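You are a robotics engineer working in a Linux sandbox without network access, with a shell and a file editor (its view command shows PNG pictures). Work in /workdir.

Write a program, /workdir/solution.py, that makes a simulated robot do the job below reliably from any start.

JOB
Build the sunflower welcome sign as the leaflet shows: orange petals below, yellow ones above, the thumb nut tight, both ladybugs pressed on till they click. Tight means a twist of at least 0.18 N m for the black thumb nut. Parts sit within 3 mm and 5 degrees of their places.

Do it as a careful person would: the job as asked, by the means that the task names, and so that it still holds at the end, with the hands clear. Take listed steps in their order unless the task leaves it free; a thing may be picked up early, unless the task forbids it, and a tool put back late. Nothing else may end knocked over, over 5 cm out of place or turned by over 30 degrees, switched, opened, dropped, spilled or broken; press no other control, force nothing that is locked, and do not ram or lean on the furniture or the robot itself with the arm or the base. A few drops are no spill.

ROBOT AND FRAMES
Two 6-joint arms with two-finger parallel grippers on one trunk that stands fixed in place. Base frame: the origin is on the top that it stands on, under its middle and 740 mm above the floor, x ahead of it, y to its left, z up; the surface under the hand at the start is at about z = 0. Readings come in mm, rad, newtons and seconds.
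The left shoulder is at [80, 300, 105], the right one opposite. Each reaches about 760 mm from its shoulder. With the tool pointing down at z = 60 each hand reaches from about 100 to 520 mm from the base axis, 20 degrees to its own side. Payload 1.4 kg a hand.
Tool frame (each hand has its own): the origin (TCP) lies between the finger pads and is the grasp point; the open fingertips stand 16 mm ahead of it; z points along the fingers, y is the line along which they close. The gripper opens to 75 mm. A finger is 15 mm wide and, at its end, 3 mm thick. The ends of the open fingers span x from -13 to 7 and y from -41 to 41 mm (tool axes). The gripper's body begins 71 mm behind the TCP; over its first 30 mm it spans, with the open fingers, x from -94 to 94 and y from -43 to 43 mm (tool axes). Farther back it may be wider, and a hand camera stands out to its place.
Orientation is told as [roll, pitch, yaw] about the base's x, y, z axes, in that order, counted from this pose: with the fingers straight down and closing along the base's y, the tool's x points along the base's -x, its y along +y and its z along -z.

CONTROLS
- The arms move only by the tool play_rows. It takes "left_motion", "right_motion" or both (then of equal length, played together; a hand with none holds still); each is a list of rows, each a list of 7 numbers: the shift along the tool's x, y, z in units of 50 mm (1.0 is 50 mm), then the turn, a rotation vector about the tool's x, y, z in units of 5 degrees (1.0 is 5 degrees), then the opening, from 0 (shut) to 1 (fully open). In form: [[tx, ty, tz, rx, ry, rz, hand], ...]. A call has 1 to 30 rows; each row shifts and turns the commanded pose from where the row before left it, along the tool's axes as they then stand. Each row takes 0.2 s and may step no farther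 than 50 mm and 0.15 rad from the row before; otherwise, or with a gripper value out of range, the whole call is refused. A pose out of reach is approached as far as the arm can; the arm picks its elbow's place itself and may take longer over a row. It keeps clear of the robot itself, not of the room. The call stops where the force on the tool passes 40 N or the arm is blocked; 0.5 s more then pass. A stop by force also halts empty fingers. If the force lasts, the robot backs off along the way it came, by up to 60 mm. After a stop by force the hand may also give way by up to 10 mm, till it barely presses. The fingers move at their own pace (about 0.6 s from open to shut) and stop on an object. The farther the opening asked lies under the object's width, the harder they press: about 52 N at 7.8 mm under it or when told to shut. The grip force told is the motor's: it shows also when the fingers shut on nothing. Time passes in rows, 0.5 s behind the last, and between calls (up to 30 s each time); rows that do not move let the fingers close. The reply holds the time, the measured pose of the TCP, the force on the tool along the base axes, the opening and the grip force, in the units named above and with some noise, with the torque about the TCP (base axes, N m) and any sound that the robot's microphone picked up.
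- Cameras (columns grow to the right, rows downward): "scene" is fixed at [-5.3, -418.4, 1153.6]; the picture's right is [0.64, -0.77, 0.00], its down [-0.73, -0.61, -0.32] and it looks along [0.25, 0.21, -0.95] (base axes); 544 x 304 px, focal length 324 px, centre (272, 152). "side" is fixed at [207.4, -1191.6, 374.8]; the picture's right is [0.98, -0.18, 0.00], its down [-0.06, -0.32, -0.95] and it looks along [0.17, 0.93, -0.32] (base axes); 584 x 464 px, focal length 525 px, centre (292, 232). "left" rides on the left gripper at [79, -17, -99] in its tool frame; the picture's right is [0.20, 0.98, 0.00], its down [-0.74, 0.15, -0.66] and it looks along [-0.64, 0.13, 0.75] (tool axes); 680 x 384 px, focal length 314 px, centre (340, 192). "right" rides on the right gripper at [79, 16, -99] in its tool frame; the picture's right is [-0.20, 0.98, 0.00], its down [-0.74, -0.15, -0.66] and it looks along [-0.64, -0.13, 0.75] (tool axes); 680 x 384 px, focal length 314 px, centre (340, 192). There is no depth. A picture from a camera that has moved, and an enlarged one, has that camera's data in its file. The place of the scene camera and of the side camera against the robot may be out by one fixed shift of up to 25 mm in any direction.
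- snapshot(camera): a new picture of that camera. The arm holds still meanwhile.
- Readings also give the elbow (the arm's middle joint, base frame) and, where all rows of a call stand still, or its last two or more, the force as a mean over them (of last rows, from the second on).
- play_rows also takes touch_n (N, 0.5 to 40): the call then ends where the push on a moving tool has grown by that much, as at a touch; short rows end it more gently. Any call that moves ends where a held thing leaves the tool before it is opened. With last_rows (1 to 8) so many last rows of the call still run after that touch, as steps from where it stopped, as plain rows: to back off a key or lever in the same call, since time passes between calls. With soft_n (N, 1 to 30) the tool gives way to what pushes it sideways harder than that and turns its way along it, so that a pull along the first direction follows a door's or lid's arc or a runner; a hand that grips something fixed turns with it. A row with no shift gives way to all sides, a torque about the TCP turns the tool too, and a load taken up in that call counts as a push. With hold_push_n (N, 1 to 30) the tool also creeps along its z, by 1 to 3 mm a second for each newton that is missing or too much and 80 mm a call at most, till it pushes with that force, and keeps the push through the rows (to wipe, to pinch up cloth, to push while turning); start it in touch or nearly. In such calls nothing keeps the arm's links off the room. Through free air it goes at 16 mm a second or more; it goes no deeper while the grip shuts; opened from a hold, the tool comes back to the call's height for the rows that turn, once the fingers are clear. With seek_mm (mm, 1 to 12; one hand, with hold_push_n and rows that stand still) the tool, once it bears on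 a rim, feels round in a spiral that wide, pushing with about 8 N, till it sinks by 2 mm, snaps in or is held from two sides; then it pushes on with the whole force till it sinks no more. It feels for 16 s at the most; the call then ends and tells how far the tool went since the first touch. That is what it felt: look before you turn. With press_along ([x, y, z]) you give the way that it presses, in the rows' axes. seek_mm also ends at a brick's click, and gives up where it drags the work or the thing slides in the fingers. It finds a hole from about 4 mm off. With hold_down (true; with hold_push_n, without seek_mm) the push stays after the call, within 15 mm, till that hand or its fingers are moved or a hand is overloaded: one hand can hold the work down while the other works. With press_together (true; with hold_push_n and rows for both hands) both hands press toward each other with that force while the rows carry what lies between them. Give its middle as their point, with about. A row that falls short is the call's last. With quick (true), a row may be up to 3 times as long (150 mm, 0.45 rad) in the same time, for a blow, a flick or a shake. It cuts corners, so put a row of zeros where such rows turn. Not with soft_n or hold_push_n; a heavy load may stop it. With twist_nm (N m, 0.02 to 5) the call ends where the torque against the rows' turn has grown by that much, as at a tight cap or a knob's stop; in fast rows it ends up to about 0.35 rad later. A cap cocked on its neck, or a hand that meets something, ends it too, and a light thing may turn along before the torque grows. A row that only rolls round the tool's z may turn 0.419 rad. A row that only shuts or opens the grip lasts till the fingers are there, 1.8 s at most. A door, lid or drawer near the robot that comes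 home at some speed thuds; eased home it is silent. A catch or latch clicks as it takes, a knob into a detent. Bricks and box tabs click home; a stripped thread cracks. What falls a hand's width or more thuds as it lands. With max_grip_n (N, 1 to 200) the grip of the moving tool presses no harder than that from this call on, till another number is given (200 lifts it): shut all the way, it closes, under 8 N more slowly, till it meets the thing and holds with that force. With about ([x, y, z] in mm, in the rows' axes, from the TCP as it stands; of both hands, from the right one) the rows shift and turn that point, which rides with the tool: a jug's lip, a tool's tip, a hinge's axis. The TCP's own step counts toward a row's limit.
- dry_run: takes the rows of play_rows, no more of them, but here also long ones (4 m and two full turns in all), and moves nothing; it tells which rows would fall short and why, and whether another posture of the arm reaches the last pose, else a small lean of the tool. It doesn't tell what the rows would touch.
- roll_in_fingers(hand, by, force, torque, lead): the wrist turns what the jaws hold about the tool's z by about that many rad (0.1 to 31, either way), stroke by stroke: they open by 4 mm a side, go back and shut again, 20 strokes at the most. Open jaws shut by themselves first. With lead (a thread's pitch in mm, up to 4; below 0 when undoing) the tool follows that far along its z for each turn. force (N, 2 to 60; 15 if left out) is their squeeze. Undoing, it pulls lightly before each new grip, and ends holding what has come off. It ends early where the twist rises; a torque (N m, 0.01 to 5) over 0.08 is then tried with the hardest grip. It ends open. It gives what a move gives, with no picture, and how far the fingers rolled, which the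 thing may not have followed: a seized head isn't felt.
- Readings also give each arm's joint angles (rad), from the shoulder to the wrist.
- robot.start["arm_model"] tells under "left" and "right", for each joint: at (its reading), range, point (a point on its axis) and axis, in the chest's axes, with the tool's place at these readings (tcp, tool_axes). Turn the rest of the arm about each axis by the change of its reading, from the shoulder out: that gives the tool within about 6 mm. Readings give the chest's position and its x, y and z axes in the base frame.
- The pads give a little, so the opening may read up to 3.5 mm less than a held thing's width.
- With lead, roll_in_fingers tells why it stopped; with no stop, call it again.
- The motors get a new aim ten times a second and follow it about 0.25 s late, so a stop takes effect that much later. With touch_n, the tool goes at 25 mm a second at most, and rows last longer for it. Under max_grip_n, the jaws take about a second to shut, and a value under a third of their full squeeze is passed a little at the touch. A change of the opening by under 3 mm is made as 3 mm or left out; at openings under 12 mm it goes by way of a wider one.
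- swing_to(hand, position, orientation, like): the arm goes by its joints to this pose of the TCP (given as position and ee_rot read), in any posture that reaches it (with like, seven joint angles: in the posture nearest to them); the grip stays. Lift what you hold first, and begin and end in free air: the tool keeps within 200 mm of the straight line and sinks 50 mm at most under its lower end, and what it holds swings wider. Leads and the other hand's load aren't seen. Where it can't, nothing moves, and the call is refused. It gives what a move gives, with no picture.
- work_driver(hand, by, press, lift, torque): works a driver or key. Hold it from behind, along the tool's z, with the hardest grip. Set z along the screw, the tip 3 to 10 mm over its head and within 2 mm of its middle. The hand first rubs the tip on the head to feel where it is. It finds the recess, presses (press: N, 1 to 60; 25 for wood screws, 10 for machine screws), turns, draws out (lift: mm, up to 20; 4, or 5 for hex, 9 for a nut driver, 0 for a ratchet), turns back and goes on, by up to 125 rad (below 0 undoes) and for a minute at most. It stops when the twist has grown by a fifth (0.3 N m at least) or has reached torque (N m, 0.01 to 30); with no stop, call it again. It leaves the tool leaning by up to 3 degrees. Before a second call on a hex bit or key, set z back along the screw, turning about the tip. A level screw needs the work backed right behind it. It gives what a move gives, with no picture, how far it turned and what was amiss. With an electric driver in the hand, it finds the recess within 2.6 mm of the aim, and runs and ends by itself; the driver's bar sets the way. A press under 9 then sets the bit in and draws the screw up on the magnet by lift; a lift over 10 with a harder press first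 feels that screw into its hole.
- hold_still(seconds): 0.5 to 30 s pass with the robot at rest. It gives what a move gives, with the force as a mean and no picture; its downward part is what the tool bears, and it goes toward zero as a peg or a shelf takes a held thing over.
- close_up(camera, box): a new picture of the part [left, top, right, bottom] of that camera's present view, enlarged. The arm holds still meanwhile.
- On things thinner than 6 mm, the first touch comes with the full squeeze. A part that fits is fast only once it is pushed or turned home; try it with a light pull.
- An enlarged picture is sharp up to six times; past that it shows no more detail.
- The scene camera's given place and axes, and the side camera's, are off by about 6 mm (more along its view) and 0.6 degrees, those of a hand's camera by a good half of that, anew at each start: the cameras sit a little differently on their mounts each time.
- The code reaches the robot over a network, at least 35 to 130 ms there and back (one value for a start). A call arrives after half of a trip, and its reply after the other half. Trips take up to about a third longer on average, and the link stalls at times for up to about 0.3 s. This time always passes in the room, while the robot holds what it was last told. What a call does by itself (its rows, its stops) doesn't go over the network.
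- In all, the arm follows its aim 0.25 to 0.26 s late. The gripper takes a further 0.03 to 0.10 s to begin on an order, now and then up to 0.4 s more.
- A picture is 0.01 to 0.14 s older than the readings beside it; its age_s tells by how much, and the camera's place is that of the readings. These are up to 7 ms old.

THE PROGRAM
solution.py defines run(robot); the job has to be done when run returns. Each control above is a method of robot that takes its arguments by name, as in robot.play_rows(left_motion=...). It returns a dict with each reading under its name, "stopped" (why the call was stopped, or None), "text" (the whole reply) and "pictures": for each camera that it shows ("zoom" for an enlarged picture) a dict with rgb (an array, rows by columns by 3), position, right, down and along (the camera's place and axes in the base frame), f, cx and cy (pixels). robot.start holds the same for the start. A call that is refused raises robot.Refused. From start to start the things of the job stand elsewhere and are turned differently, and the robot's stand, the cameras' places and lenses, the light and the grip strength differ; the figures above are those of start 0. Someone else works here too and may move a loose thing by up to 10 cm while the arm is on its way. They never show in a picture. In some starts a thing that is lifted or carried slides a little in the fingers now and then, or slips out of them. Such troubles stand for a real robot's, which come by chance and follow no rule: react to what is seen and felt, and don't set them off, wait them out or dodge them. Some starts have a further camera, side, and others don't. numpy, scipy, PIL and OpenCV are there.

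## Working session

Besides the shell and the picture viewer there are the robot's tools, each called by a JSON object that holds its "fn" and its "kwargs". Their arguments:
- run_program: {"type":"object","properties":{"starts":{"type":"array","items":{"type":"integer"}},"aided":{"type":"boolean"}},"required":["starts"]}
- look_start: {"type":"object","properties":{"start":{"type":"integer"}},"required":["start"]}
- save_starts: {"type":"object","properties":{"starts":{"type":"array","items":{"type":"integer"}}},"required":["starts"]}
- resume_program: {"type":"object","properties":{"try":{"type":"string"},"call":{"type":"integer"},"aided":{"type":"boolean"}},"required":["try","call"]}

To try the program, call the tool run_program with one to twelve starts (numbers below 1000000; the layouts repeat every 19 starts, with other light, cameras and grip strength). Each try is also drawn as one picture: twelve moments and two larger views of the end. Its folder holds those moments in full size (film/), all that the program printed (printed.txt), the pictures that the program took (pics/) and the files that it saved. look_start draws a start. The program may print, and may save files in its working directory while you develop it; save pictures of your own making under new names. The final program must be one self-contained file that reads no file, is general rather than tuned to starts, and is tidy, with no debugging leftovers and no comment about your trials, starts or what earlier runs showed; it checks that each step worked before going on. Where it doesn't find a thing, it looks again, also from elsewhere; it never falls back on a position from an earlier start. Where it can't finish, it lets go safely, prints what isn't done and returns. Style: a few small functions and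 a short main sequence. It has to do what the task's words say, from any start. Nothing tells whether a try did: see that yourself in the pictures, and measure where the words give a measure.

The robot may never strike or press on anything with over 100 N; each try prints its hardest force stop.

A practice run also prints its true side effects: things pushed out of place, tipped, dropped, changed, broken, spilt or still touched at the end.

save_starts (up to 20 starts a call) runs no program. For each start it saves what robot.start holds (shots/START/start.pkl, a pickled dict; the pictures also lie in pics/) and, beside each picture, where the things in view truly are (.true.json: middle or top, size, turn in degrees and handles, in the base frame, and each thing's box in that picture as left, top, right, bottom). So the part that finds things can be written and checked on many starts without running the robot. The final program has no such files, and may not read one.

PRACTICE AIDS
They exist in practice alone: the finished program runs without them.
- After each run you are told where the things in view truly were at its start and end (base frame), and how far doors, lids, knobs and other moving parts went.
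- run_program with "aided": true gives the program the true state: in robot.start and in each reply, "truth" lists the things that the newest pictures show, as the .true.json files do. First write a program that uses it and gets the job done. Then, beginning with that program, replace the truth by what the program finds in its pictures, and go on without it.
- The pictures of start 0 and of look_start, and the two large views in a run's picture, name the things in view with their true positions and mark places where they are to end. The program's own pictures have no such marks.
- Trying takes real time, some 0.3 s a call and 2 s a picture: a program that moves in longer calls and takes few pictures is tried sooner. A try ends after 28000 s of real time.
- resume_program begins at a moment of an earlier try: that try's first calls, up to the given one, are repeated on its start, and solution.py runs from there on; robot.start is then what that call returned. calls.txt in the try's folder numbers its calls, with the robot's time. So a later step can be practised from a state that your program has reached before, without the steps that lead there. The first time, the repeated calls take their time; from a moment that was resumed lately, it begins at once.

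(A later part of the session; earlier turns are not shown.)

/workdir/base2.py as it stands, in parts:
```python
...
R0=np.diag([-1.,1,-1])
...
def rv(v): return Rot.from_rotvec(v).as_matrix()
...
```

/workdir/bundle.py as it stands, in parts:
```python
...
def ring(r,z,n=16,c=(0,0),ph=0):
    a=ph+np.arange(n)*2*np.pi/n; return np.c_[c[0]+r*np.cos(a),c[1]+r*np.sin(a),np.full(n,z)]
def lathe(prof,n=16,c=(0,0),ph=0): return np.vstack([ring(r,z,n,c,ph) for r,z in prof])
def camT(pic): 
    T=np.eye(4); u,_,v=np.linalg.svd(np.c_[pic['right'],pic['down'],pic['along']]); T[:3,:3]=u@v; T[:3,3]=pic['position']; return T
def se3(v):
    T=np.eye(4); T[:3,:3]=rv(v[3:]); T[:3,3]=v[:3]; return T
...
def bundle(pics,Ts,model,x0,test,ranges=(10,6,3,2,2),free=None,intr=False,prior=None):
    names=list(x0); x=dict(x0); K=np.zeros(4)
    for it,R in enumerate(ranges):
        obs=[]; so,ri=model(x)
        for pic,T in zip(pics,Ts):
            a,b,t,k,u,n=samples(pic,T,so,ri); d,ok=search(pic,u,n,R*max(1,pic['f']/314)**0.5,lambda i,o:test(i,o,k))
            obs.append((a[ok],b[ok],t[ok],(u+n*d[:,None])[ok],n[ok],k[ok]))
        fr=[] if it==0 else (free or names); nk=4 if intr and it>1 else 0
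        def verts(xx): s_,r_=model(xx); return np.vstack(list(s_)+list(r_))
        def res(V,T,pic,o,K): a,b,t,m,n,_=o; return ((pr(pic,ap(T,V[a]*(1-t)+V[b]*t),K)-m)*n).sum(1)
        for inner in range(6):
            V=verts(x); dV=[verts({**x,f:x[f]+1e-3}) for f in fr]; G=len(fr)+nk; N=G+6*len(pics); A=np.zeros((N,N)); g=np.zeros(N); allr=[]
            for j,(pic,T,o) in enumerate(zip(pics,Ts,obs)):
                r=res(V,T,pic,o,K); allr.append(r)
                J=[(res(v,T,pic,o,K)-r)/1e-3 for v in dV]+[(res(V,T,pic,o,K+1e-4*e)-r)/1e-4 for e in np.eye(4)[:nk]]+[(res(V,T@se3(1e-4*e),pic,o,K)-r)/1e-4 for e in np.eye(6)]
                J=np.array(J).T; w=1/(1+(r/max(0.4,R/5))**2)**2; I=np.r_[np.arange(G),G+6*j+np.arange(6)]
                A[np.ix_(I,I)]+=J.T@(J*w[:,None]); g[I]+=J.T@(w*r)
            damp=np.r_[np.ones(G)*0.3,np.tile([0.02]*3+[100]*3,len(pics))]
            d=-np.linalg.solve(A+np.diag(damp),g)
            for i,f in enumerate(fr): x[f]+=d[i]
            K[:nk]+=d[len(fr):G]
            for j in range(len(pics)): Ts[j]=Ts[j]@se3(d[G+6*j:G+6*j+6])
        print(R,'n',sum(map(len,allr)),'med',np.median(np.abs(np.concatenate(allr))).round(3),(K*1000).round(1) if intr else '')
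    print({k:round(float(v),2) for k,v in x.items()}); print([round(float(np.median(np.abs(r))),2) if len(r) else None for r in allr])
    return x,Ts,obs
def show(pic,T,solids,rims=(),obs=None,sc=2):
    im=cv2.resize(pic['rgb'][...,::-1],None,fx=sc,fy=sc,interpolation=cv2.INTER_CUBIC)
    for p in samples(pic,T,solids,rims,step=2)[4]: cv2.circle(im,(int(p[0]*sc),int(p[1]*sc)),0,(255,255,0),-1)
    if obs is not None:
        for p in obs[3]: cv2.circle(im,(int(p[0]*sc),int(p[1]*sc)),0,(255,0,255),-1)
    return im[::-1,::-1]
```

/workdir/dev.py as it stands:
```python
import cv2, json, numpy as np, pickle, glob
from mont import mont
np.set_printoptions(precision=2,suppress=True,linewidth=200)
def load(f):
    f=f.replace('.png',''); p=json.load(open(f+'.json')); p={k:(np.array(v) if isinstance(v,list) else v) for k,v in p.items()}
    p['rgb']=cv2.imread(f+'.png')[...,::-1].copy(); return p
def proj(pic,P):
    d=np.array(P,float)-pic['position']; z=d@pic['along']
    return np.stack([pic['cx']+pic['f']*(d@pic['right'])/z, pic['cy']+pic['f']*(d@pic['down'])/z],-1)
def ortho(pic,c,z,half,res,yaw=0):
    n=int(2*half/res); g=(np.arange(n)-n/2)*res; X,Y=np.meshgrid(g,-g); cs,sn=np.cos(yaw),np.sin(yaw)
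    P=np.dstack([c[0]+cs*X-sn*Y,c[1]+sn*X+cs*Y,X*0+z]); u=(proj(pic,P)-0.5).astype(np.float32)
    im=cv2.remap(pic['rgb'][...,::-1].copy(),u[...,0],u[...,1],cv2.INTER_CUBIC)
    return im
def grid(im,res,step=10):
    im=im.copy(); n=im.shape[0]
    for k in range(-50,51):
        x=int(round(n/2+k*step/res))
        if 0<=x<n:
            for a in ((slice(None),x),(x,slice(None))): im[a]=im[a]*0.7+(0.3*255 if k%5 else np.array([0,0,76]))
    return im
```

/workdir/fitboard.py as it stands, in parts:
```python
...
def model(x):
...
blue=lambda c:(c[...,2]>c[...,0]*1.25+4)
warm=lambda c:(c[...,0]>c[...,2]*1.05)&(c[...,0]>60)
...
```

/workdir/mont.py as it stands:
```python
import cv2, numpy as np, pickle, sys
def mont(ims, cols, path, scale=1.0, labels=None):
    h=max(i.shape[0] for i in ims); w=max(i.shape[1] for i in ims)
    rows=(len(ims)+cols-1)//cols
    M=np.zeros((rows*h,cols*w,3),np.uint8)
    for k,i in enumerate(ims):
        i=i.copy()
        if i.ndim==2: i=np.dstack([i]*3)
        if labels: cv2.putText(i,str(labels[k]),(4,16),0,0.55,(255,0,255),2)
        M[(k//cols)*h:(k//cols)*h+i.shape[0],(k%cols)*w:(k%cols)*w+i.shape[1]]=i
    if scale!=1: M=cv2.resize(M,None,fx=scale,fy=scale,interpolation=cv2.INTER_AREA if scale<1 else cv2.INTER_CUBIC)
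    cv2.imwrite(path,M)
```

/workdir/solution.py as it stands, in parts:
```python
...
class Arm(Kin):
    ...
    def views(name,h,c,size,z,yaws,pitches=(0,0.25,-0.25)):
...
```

View /workdir/tmp/a.png

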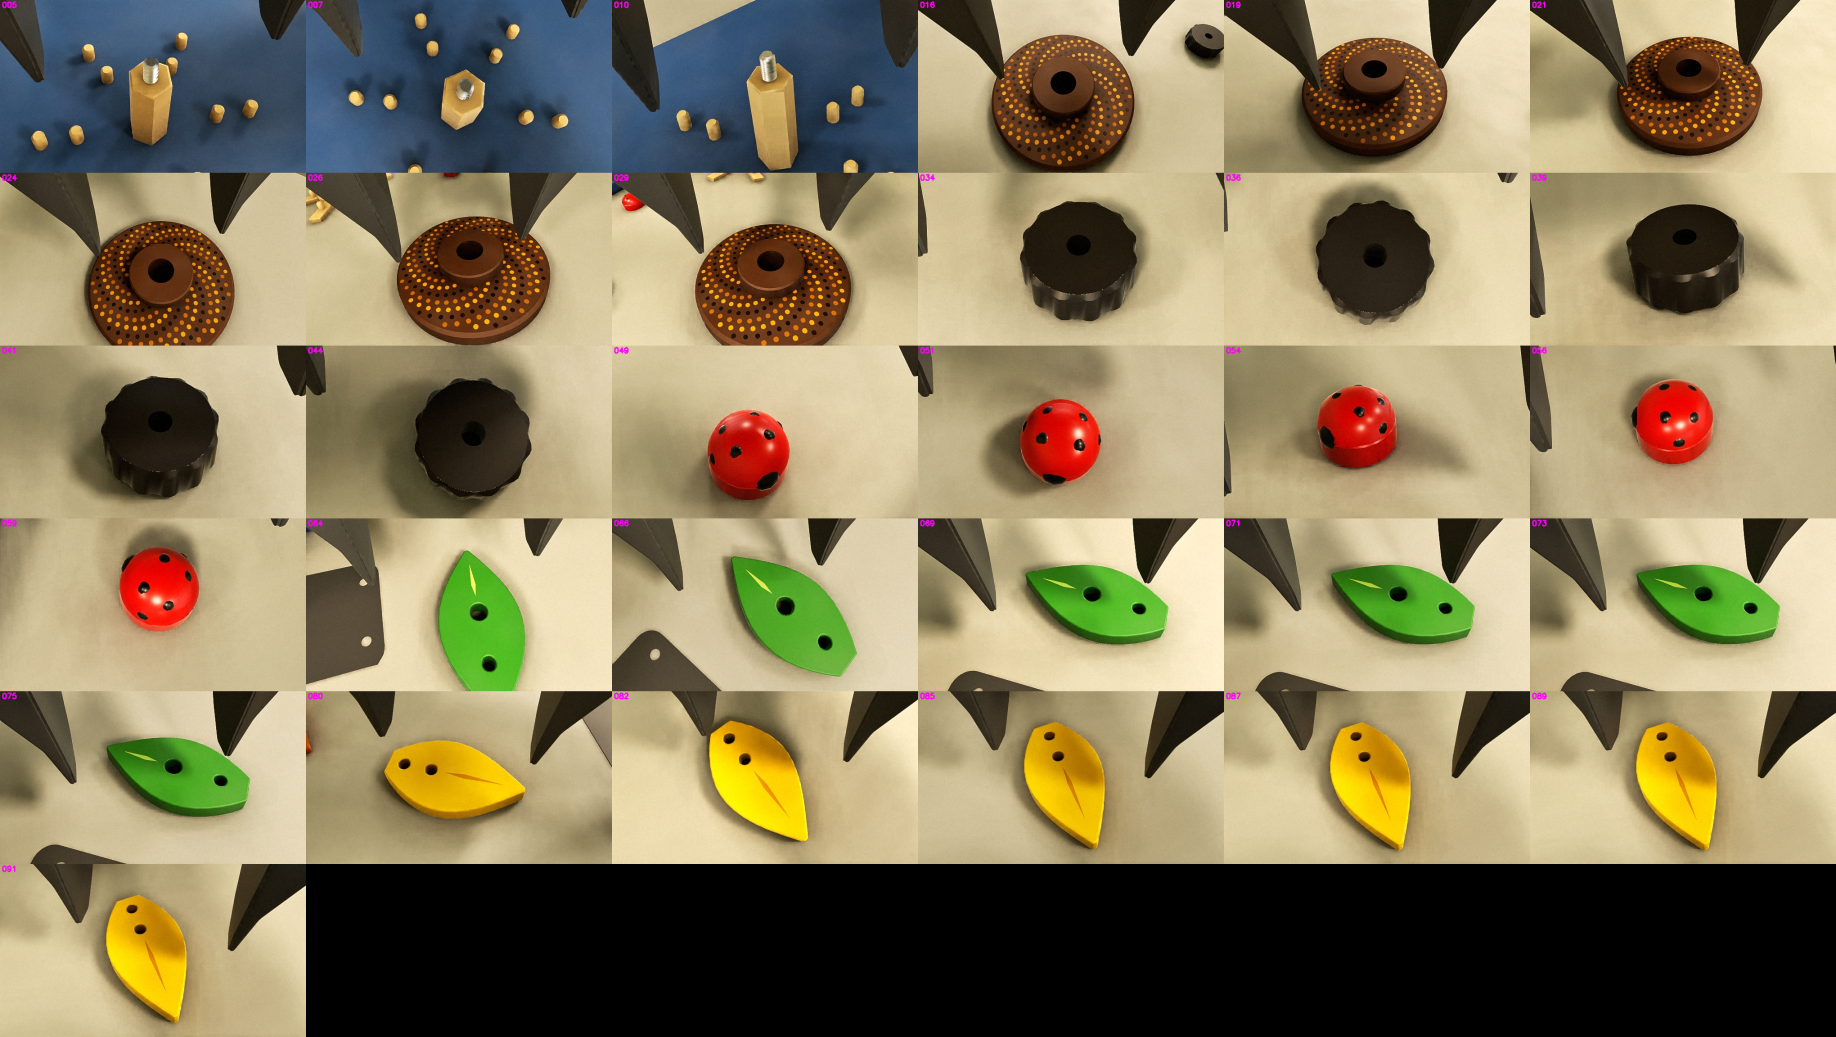

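{"fn": "run_program", "kwargs": {"starts": [0]}}

```text
start 0: the program ran to its end; ended at 37 s after 29 calls; force stops 0; side effects: none; picture: runs/013_start0/film.png
truly, at the start (base frame, mm): blue sign board middle [312.0, -262.0, 39.0], turned 2.0 degrees; orange petal middle [258.0, 19.0, 6.0], turned 0.0 degrees; orange petal middle [258.0, 82.0, 6.0], turned 1.0 degrees; orange petal middle [323.0, 195.0, 6.0], turned 144.0 degrees; orange petal middle [188.0, -70.0, 6.0], turned -1.0 degrees; orange petal middle [516.0, 3.0, 6.0], turned -141.0 degrees; orange petal middle [445.0, 115.0, 6.0], turned 34.0 degrees; star plate middle [469.0, -490.0, 8.0], turned -100.0 degrees; yellow petal middle [329.0, 340.0, 6.0], turned 11.0 degrees; yellow petal middle [194.0, 260.0, 6.0], turned 157.0 degrees; yellow petal middle [382.0, 10.0, 6.0], turned 23.0 degrees; yellow petal middle [479.0, 233.0, 6.0], turned -154.0 degrees; yellow petal middle [493.0, 315.0, 6.0], turned 6.0 degrees; yellow petal middle [651.0, 183.0, 6.0], turned -28.0 degrees; brown seed disc middle [290.0, -636.0, 11.0], turned -89.0 degrees; green wooden leaf middle [37.0, -456.0, 6.0], turned -6.0 degrees
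truly, at the end (base frame, mm): blue sign board middle [312.0, -262.0, 39.0], turned 2.0 degrees; orange petal middle [258.0, 19.0, 6.0], turned 0.0 degrees; orange petal middle [258.0, 82.0, 6.0], turned 1.0 degrees; orange petal middle [323.0, 195.0, 6.0], turned 144.0 degrees; orange petal middle [188.0, -70.0, 6.0], turned -1.0 degrees; orange petal middle [516.0, 3.0, 6.0], turned -141.0 degrees; orange petal middle [445.0, 115.0, 6.0], turned 34.0 degrees; star plate middle [469.0, -490.0, 8.0], turned -100.0 degrees; yellow petal middle [329.0, 340.0, 6.0], turned 11.0 degrees; yellow petal middle [194.0, 260.0, 6.0], turned 157.0 degrees; yellow petal middle [382.0, 10.0, 6.0], turned 23.0 degrees; yellow petal middle [479.0, 233.0, 6.0], turned -154.0 degrees; yellow petal middle [493.0, 315.0, 6.0], turned 6.0 degrees; yellow petal middle [651.0, 183.0, 6.0], turned -28.0 degrees; brown seed disc middle [290.0, -636.0, 11.0], turned -89.0 degrees; green wooden leaf middle [37.0, -456.0, 6.0], turned -6.0 degrees
```

```bash
cd /workdir; cat > fitparts.py <<'E'
from bundle import *
import sys
D='runs/012_start0/pics/'
Z=lambda *n,d=D:[load(d+f'{i:03d}_zoom') for i in n]
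V8=pickle.load(open('runs/008_start0/views.pkl','rb'))
def hsv(c): return cv2.cvtColor((c/255).astype(np.float32),cv2.COLOR_RGB2HSV)
def satur(c,s=0.6): return hsv(c)[...,1]>s
def init(pic,mask,c,yaw,z=6,size=60):
    T=np.linalg.inv(camT(pic))@se3(np.array([c[0],c[1],0,0,0,np.radians(yaw)]))
    return T
ST=np.array([0,.06,.12,.2,.3,.4,.5,.6,.7,.8,.9,1])
def petal(x):
    L=x['L']; w=np.array([x[f'w{i}'] for i in range(len(ST))]); X=(ST-.5)*L
    o=np.r_[np.c_[X,-w],np.c_[X,w][::-1]]
    S=[np.r_[np.c_[o,o[:,0]*0],np.c_[o,o[:,0]*0+x['H']]]]
    return S,[ring(x['r1'],x['H'],24,(x['h1'],0))[::-1],ring(x['r2'],x['H'],24,(x['h1']+x['sp'],0))[::-1]]
def ptest(i,o,k): return np.where((k==0)[:,None],satur(i)&~satur(o)&(o.max(-1)>60),i.max(-1)<0.75*o.max(-1))
def run(name,pics,c,yaw,model,x0,test,fixed=(),R=(40,20,10,6,3,2,2)):
    print(name); Ts=[init(p,None,c,yaw) for p in pics]
    x,Ts,obs=bundle(pics,Ts,model,x0,test,ranges=R[:1],free=[])
    x,Ts,obs=bundle(pics,Ts,model,x0,test,ranges=R[1:],free=[k for k in x0 if k not in fixed])
    print([np.round((camT(p)@T)[:3,3],1).tolist() for p,T in zip(pics,Ts)])
    mont([show(p,T,*model(x),obs=o,sc=1) for p,T,o in zip(pics,Ts,obs)][:6],3,f'tmp/{name}.png'); return x,Ts
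W=lambda m:{f'w{i}':m*v for i,v in enumerate([.4,.58,.72,.87,.98,1,.96,.86,.72,.53,.29,.01])}
if __name__=='__main__':
    run('orange',V8['orange'],(323,195),144,petal,dict(L=92,H=11,h1=-37,sp=17,r1=3.7,r2=3.7,**W(22.5)),ptest,['sp'])
    run('yellow',Z(80,82,85,91),(194,260),157,petal,dict(L=82,H=11,h1=-32,sp=17,r1=3.7,r2=3.7,**W(22.5)),ptest,['sp'])
    run('leaf',Z(64,66,69,75)+[load('runs/005_start0/pics/054_right')],(37,-456),-6,petal,dict(L=88,H=11,h1=-28,sp=28,r1=3.7,r2=5,**W(23.5)),lambda i,o,k:np.where((k==0)[:,None],(i[...,1]>1.3*i[...,0])&(o[...,1]<1.2*o[...,0])&(o.max(-1)>60),i.max(-1)<0.75*o.max(-1)),['sp'])
E
sed -i 's/^        print(R,/        if it==len(ranges)-1 and it: print(R,/; s/^    print({k:round/    if len(ranges)>1: print({k:round/' bundle.py; python3 fitparts.py; python3 -c "
from dev import *
mont([cv2.imread(f'tmp/{n}.png')[:384] for n in('orange','yellow','leaf')],1,'tmp/a.png',0.9)"
```

```text
orange
2 n 1802 med 0.165 
{'L': 91.52, 'H': 10.1, 'h1': -35.88, 'sp': 17.0, 'r1': 3.63, 'r2': 3.67, 'w0': 7.3, 'w1': 11.24, 'w2': 14.42, 'w3': 17.96, 'w4': 21.07, 'w5': 22.47, 'w6': 22.19, 'w7': 20.32, 'w8': 16.95, 'w9': 12.41, 'w10': 7.04, 'w11': 1.24}
[0.17, 0.16, 0.18, 0.18, 0.18, 0.12, 0.18]
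[[325.3, 191.7, -4.7], [325.6, 195.7, -2.5], [325.8, 194.7, -4.1], [323.4, 196.2, -3.8], [320.0, 197.5, -1.4], [322.1, 196.9, -4.9], [319.8, 195.1, -4.5]]
yellow
2 n 1121 med 0.153 
{'L': 82.24, 'H': 10.02, 'h1': -31.22, 'sp': 17.0, 'r1': 3.59, 'r2': 3.64, 'w0': 7.45, 'w1': 11.33, 'w2': 14.47, 'w3': 18.13, 'w4': 21.28, 'w5': 22.93, 'w6': 22.47, 'w7': 20.64, 'w8': 17.13, 'w9': 12.61, 'w10': 7.18, 'w11': 1.31}
[0.16, 0.18, 0.13, 0.15]
[[196.2, 257.8, -5.3], [196.3, 261.9, -3.5], [197.0, 260.7, -5.0], [197.2, 261.0, -4.8]]
leaf
2 n 1455 med 0.193 
{'L': 87.49, 'H': 10.93, 'h1': -28.34, 'sp': 28.0, 'r1': 3.7, 'r2': 5.28, 'w0': 7.51, 'w1': 11.54, 'w2': 14.87, 'w3': 18.59, 'w4': 21.8, 'w5': 23.27, 'w6': 22.99, 'w7': 20.98, 'w8': 17.48, 'w9': 12.71, 'w10': 7.14, 'w11': 1.16}
[0.21, 0.25, 0.2, 0.15, 0.12]
[[26.1, -465.1, 3.9], [26.8, -462.4, 2.0], [25.4, -462.8, 2.0], [25.3, -462.7, 1.9], [24.6, -461.8, 1.6]]
```

View /workdir/tmp/a.png

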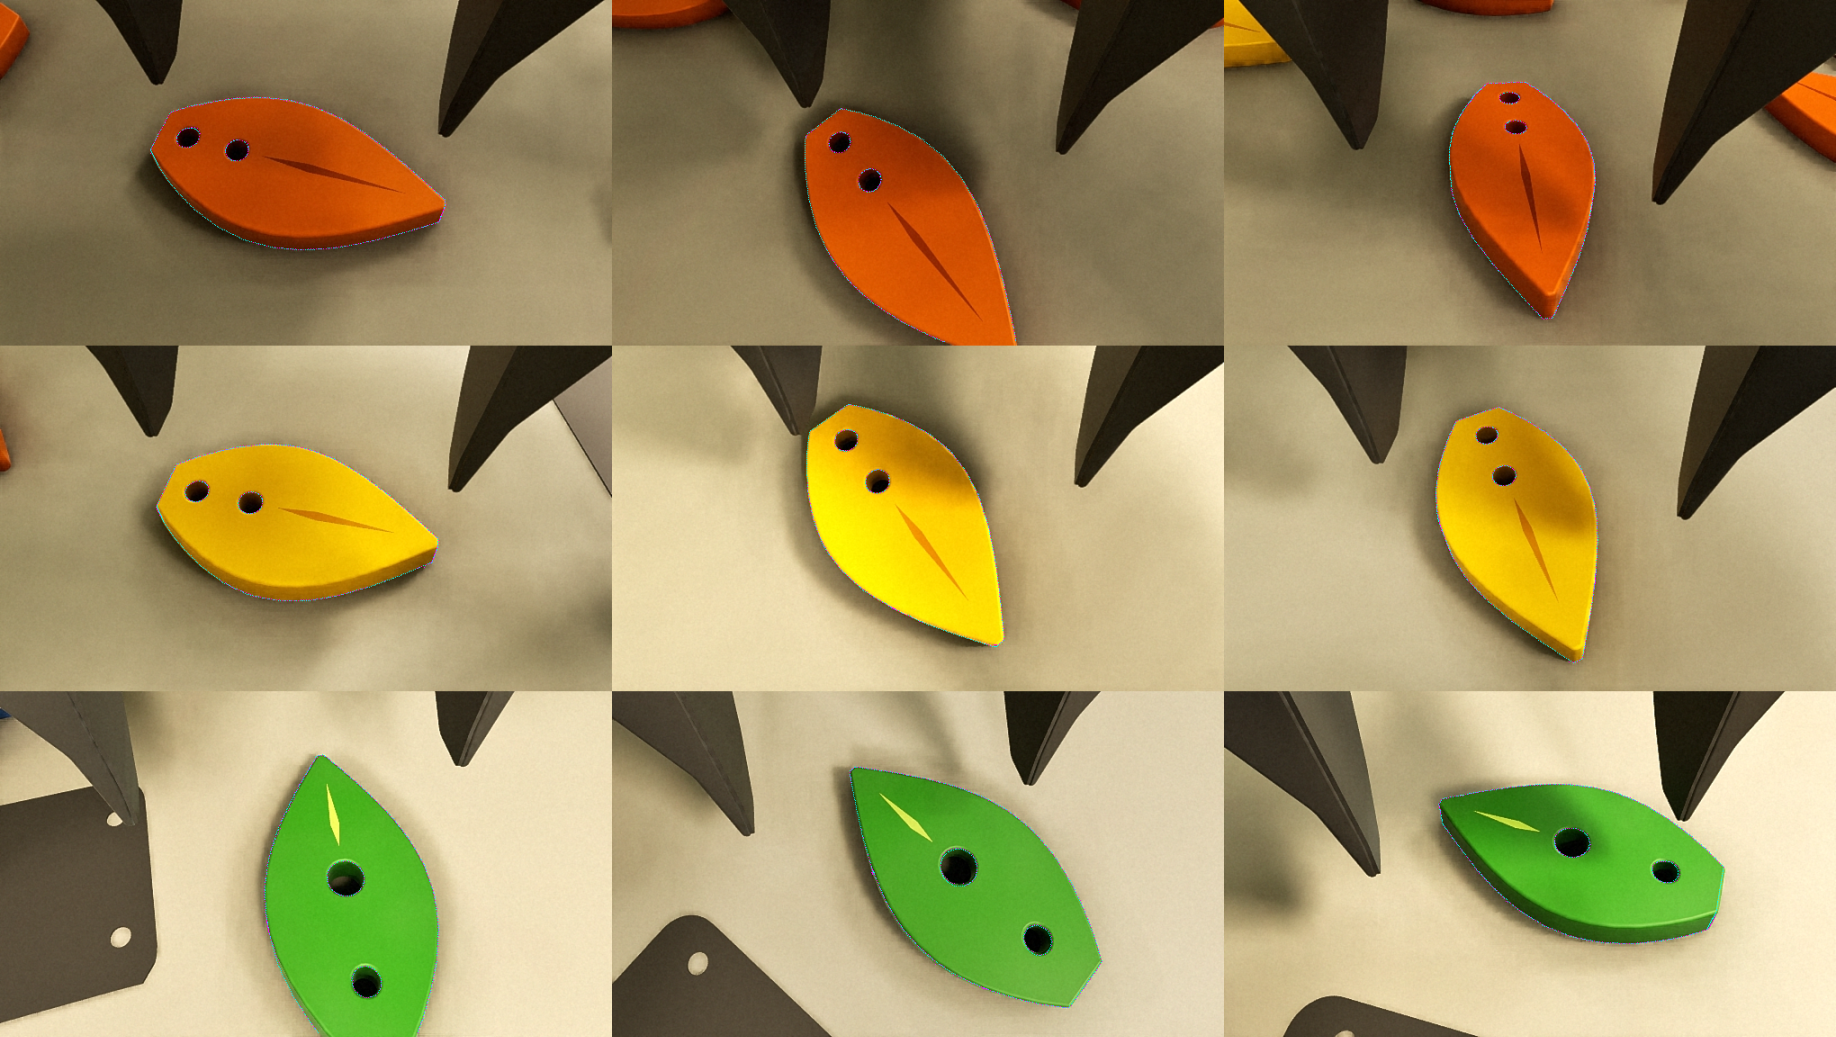

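```bash
cd /workdir; cat > fitparts2.py <<'E'
from fitparts import *
import fitboard
def petal2(x):
    def o(d,z):
        w=np.maximum(np.array([x[f'w{i}'] for i in range(len(ST))])-d,0.1); X=(ST-.5)*(x['L']-2*d); q=np.r_[np.c_[X,-w],np.c_[X,w][::-1]]; return np.c_[q,q[:,0]*0+z]
    return [np.r_[o(x['bb'],0),o(0,x['bb']),o(0,11-x['bt']),o(x['bt'],11)]],[ring(x['r1'],11,24,(x['h1'],0))[::-1],ring(x['r2'],11,24,(x['h1']+x['sp'],0))[::-1]]
gt=lambda i,o,k:np.where((k==0)[:,None],(i[...,1]>1.3*i[...,0])&(o[...,1]<1.2*o[...,0])&(o.max(-1)>40),i.max(-1)<0.75*o.max(-1))
def star(x):
    S=[lathe([(x['R'],0),(x['R'],x['t'])],32)]
    for k in range(6):
        Q=rv([0,0,k*np.pi/3+x['ph']])
        S.append(np.array([[a,b,z] for a in(20,x['L']) for b in(-x['w'],x['w']) for z in(0,x['t'])])@Q.T)
    for k in range(6):
        Q=rv([0,0,k*np.pi/3+x['ph']])
        for r in('r1','r2'): S.append(lathe([(x['pr'],x['t']),(x['pr'],x['p1']),(x['pr']-.8,x['p1']+1.3)],16,(x[r],0))@Q.T)
    S.append(lathe([(x['hr'],x['t']),(x['hr'],x['H'])],32))
    return S,[ring(x['hex'],x['H'],6,ph=x['ph'])[::-1],ring(x['hr'],x['H'],32)]
def stest(i,o,k):
    return np.where((k<7)[:,None],(hsv(i)[...,1]>hsv(o)[...,1]+0.12),np.where((k==20)[:,None],i.max(-1)<0.8*o.max(-1),True))
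def disc(x):
    return [lathe([(x['R']-x['bb'],0),(x['R'],x['bb']),(x['R'],x['t']-x['bt']),(x['R']-x['bt'],x['t'])],48),lathe([(x['hr'],x['t']),(x['hr'],x['H']-.7),(x['hr']-.7,x['H'])],32)],[ring(x['r'],x['H'],24)[::-1]]
dtest=lambda i,o,k:np.where((k==0)[:,None],(i[...,1]<0.75*o[...,1])&(o.max(-1)>60)&~satur(o,.55),np.where((k==2)[:,None],i.max(-1)<0.7*o.max(-1),(i.max(-1)<170)&(o.max(-1)<170)))
def nut(x): return [lathe([(x['R']-x['b'],0),(x['R'],x['b']),(x['R'],x['H']-x['b']),(x['R']-x['b'],x['H'])],32)],[ring(x['r'],x['H'],24)[::-1]]
def bug(x): return [lathe([(x['R0'],0),(x['R'],x['c'])]+[(x['R']*np.cos(a),x['c']+x['d']*np.sin(a)) for a in np.linspace(0,1.45,7)[1:]],32)],[]
def post(x):
    S,_=fitboard.model({**fitboard.x0,'cr':14,'h':15.7,'cx':-56,'r1':34,'r2':51,'pr':3.05,'p1':8.2,'p2':9.5,'pt':2.3}); S=S[1:13]
    return S+[lathe([(x['hr'],15.7),(x['hr'],x['h1']),(x['ht'],x['h2'])],6,(-56,0),np.pi/6),lathe([(x['sr'],x['h2']),(x['sr'],x['s1']),(x['st'],x['s2'])],16,(-56,0))],[]
if __name__=='__main__':
    n=sys.argv[1:]
    if 'p' in n:
        B=dict(bb=.5,bt=.5)
        run('orange',V8['orange'],(323,195),144,petal2,dict(L=92,h1=-36,sp=17,r1=3.7,r2=3.7,**B,**W(22.5)),ptest,['sp'])
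        run('yellow',Z(80,82,85,91),(194,260),157,petal2,dict(L=82,h1=-31,sp=17,r1=3.7,r2=3.7,**B,**W(22.5)),ptest,['sp'])
        run('leaf',Z(64,66,69,75)+[load('runs/005_start0/pics/054_right')],(27,-463),-6,petal2,dict(L=88,h1=-28,sp=28,r1=3.7,r2=5,**B,**W(23.5)),gt,['sp'])
    if 's' in n: run('star',Z(6,9,13,16,20,23,27,d='runs/007_start0/pics/'),(428,-462),-103,star,dict(R=29,t=5,L=70,w=7,ph=np.pi/2,r1=34,r2=51,pr=3,p1=13,hr=18,H=17,hex=10),stest,['L','ph'],R=(30,20,10,6,4,3,2,2))
    if 'd' in n: run('disc',Z(16,19,21,24,26,29),(286,-643),0,disc,dict(R=56,bb=.5,bt=1.5,t=10,hr=22,H=22,r=9.5),dtest,['R'])
    if 'n' in n:
        run('nut',Z(34,36,39,41,44),(197,-527),0,nut,dict(R=16,b=1,H=14,r=3),lambda i,o,k:i.max(-1)<0.7*o.max(-1),['R'])
        run('bug',Z(49,51,54,56,59),(302,-438),0,bug,dict(R=12,R0=12,c=7,d=10),lambda i,o,k:satur(i)&~satur(o),['R'])
    if 'o' in n: run('post',Z(5,7,10)+Z(22,29,d='runs/005_start0/pics/'),(313,-263),2.4,post,dict(hr=9.3,h1=65,ht=8.6,h2=66,sr=3,s1=77,st=2,s2=78),lambda i,o,k:np.where((k==13)[:,None],True,fitboard.warm(i)&fitboard.blue(o)),[],R=(20,12,8,5,3,2,2))
E
python3 fitparts2.py p s d n o;  python3 -c "
from dev import *
mont([cv2.imread(f'tmp/{n}.png')[:384] for n in('star','disc','nut','bug','post')],1,'tmp/a.png',0.8)"
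```

```text
orange
2 n 1775 med 0.173 
{'L': 91.48, 'h1': -35.82, 'sp': 17.0, 'r1': 3.64, 'r2': 3.68, 'bb': 0.91, 'bt': 0.14, 'w0': 7.33, 'w1': 11.27, 'w2': 14.44, 'w3': 17.97, 'w4': 21.08, 'w5': 22.48, 'w6': 22.19, 'w7': 20.33, 'w8': 16.97, 'w9': 12.43, 'w10': 7.08, 'w11': 1.27}
[0.19, 0.18, 0.19, 0.19, 0.18, 0.12, 0.17]
[[325.3, 191.8, -5.4], [325.6, 195.7, -3.4], [325.8, 194.7, -5.0], [323.5, 196.2, -4.6], [320.0, 197.5, -2.2], [322.0, 196.8, -5.6], [319.9, 195.0, -5.3]]
yellow
2 n 1122 med 0.167 
{'L': 82.36, 'h1': -31.1, 'sp': 17.0, 'r1': 3.58, 'r2': 3.63, 'bb': 0.99, 'bt': 0.25, 'w0': 7.5, 'w1': 11.33, 'w2': 14.51, 'w3': 18.14, 'w4': 21.32, 'w5': 22.89, 'w6': 22.57, 'w7': 20.64, 'w8': 17.21, 'w9': 12.64, 'w10': 7.2, 'w11': 1.34}
[0.18, 0.19, 0.16, 0.15]
[[196.3, 257.8, -6.1], [196.4, 261.9, -4.5], [197.0, 260.6, -6.0], [197.2, 260.9, -5.7]]
leaf
2 n 1533 med 0.188 
{'L': 87.81, 'h1': -28.19, 'sp': 28.0, 'r1': 3.8, 'r2': 5.28, 'bb': 0.23, 'bt': 0.39, 'w0': 7.26, 'w1': 11.37, 'w2': 14.74, 'w3': 18.53, 'w4': 21.78, 'w5': 23.3, 'w6': 23.08, 'w7': 21.08, 'w8': 17.6, 'w9': 12.83, 'w10': 7.26, 'w11': 1.17}
[0.22, 0.25, 0.16, 0.17, 0.12]
[[26.0, -465.1, 3.9], [26.6, -462.5, 2.0], [25.2, -462.6, 2.4], [25.1, -462.5, 2.4], [24.5, -461.6, 1.9]]
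star
2 n 5452 med 0.181 
{'R': 30.8, 't': 5.63, 'L': 70.0, 'w': 6.83, 'ph': 1.57, 'r1': 34.24, 'r2': 51.34, 'pr': 3.04, 'p1': 14.1, 'hr': 17.67, 'H': 16.59, 'hex': 9.77}
[0.16, 0.95, 0.17, 0.15, 0.16, 0.17, 0.18]
[[424.5, -461.7, -1.9], [428.3, -461.9, -3.0], [424.5, -461.6, -0.3], [424.4, -462.4, 0.1], [424.6, -463.3, -0.8], [425.3, -464.2, -2.2], [427.0, -462.2, -1.1]]
disc
2 n 2585 med 0.13 
{'R': 56.0, 'bb': 0.11, 'bt': 1.93, 't': 11.07, 'hr': 24.02, 'H': 21.13, 'r': 9.77}
[0.12, 0.13, 0.12, 0.15, 0.13, 0.12]
[[285.3, -642.9, 1.9], [287.1, -640.9, 3.7], [284.8, -642.3, 4.2], [285.0, -641.1, 2.3], [283.9, -644.8, 3.4], [283.9, -645.1, 2.2]]
nut
2 n 1490 med 0.735 
{'R': 16.0, 'b': 1.43, 'H': 13.98, 'r': 3.32}
[0.65, 1.07, 0.33, 0.6, 1.09]
[[195.4, -530.3, 4.8], [196.9, -526.1, 2.5], [192.7, -525.2, 4.7], [194.1, -524.0, 3.1], [194.4, -523.5, -2.6]]
bug
2 n 991 med 0.4 
{'R': 12.0, 'R0': 12.23, 'c': 8.16, 'd': 8.8}
[0.41, 0.37, 0.37, 0.34, 0.57]
[[306.2, -439.7, -5.9], [303.7, -439.3, -9.3], [311.7, -443.4, -3.7], [311.7, -439.2, -7.3], [309.4, -437.5, -9.0]]
post
2 n 2980 med 0.141 
{'hr': 9.3, 'h1': 64.28, 'ht': 8.5, 'h2': 65.56, 'sr': 3.06, 's1': 75.59, 'st': 2.8, 's2': 76.03}
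[0.16, 0.14, 0.14, 0.14, 0.12]
[[313.3, -263.3, 0.9], [309.3, -262.0, -0.4], [314.9, -263.7, 1.7], [312.1, -263.8, 1.2], [312.5, -261.5, 2.3]]
```

View /workdir/tmp/a.png

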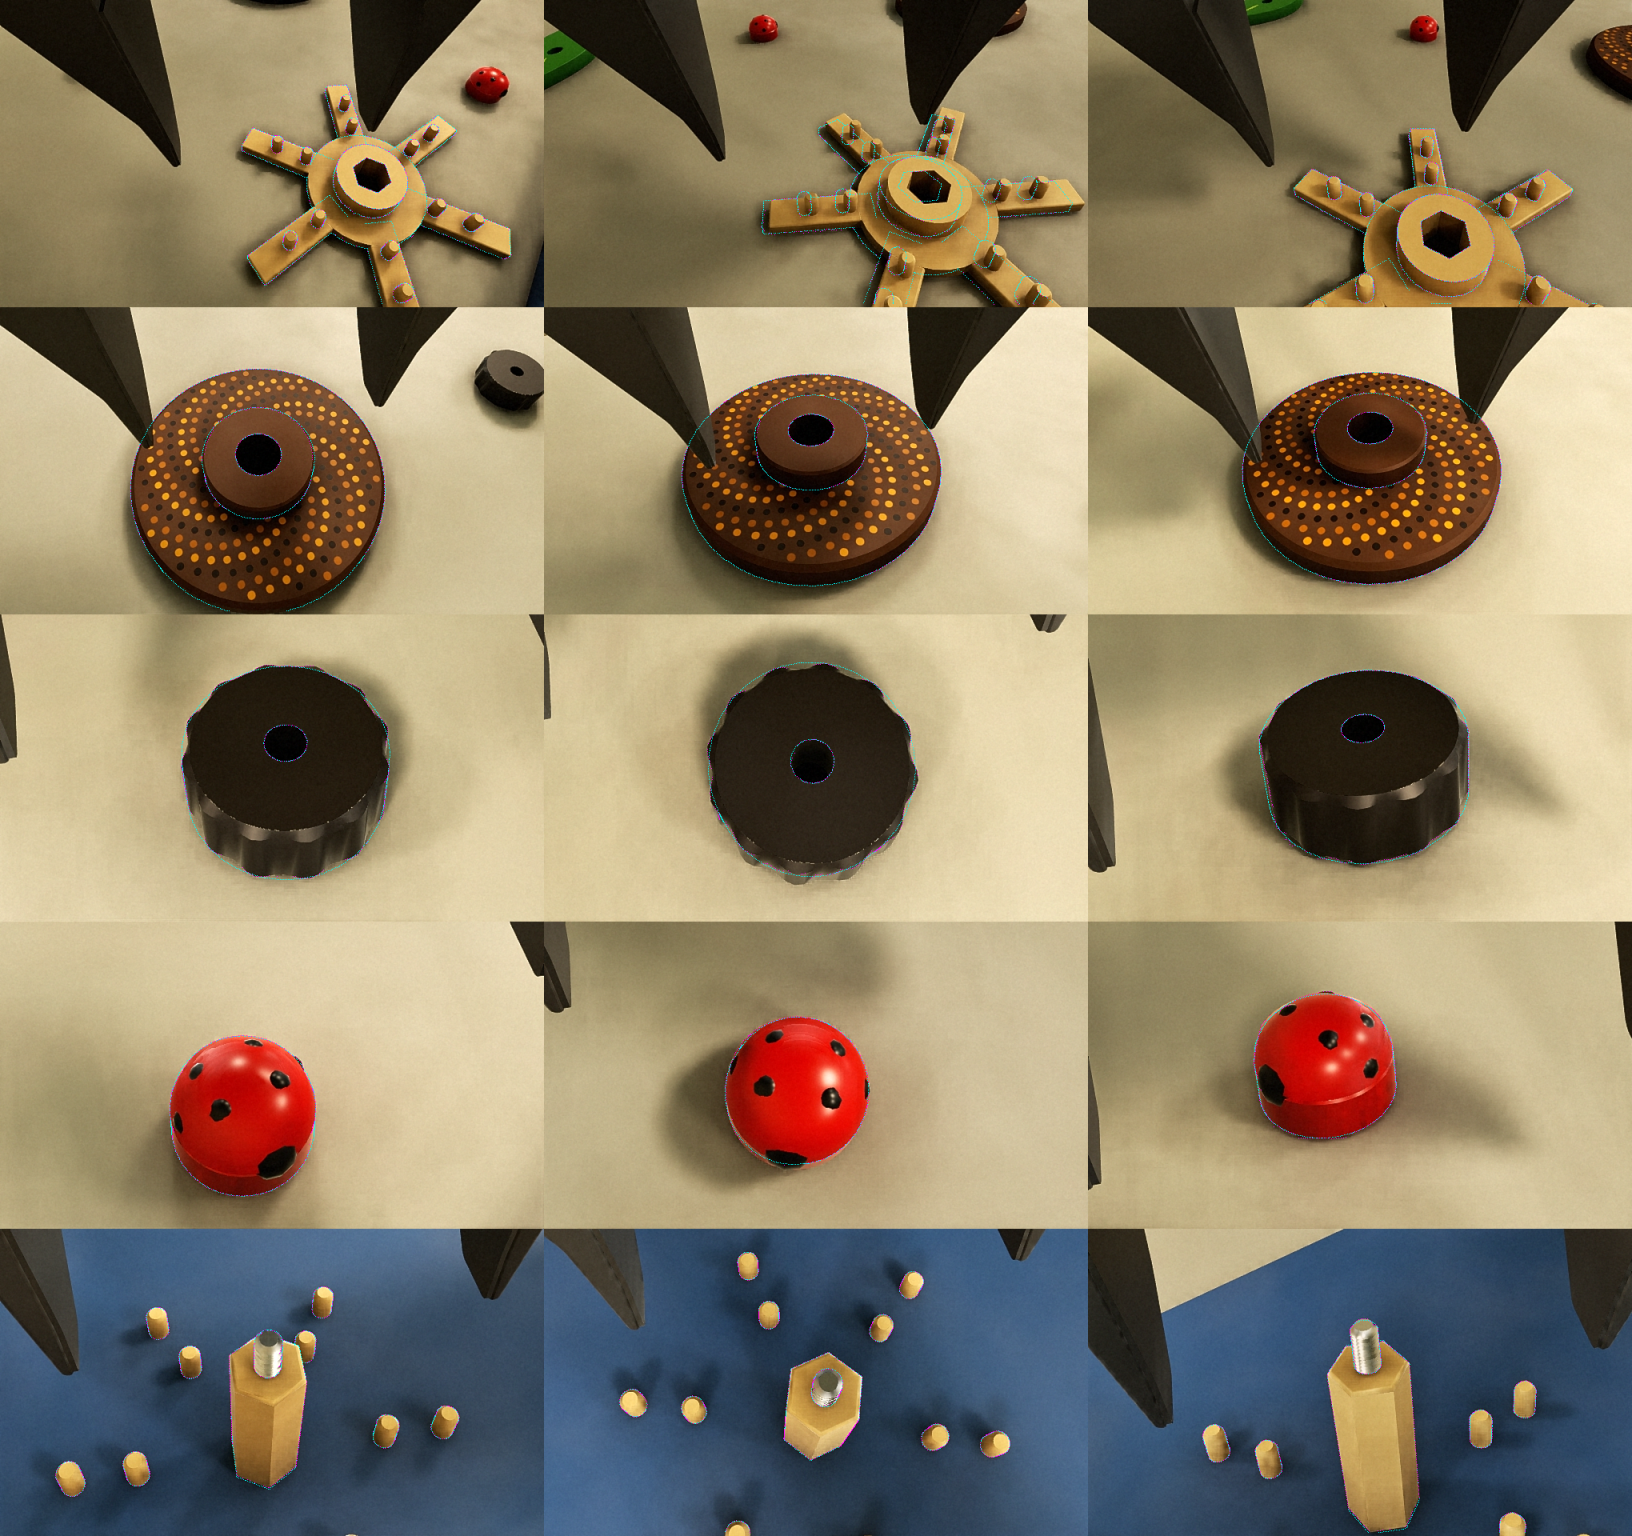

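```bash
cd /workdir; python3 -c "
from dev import *
V=pickle.load(open('runs/013_start0/views.pkl','rb'))
def g(p):
    im=np.clip(255*(p['rgb'][...,::-1]/255.)**0.55,0,255).astype(np.uint8).copy()
    return im
mont([g(V[h][i])[::-1,::-1] for h in('left','right') for i in(0,3)],2,'tmp/a.png',1.2)
mont([g(p) for p in V['side']],3,'tmp/b.png')
for h in ('left','right'): print([p['r'][h+'_width'] for p in V[h]])
for p in V['side']: print(p['f'],p['r']['right_position'],p['r']['right_ee_rot'])
"
```

```text
[74.9, 44.9, 23.1, 0.0]
[74.9, 44.9, 23.1, 0.0]
1015.5 [250.9, -637.9, 81.6] [0.024, 0.019, -0.162]
1015.5 [252.7, -636.6, 90.0] [0.002, 0.004, -1.679]
1015.5 [252.7, -637.9, 83.2] [-0.028, 0.012, -2.479]
```

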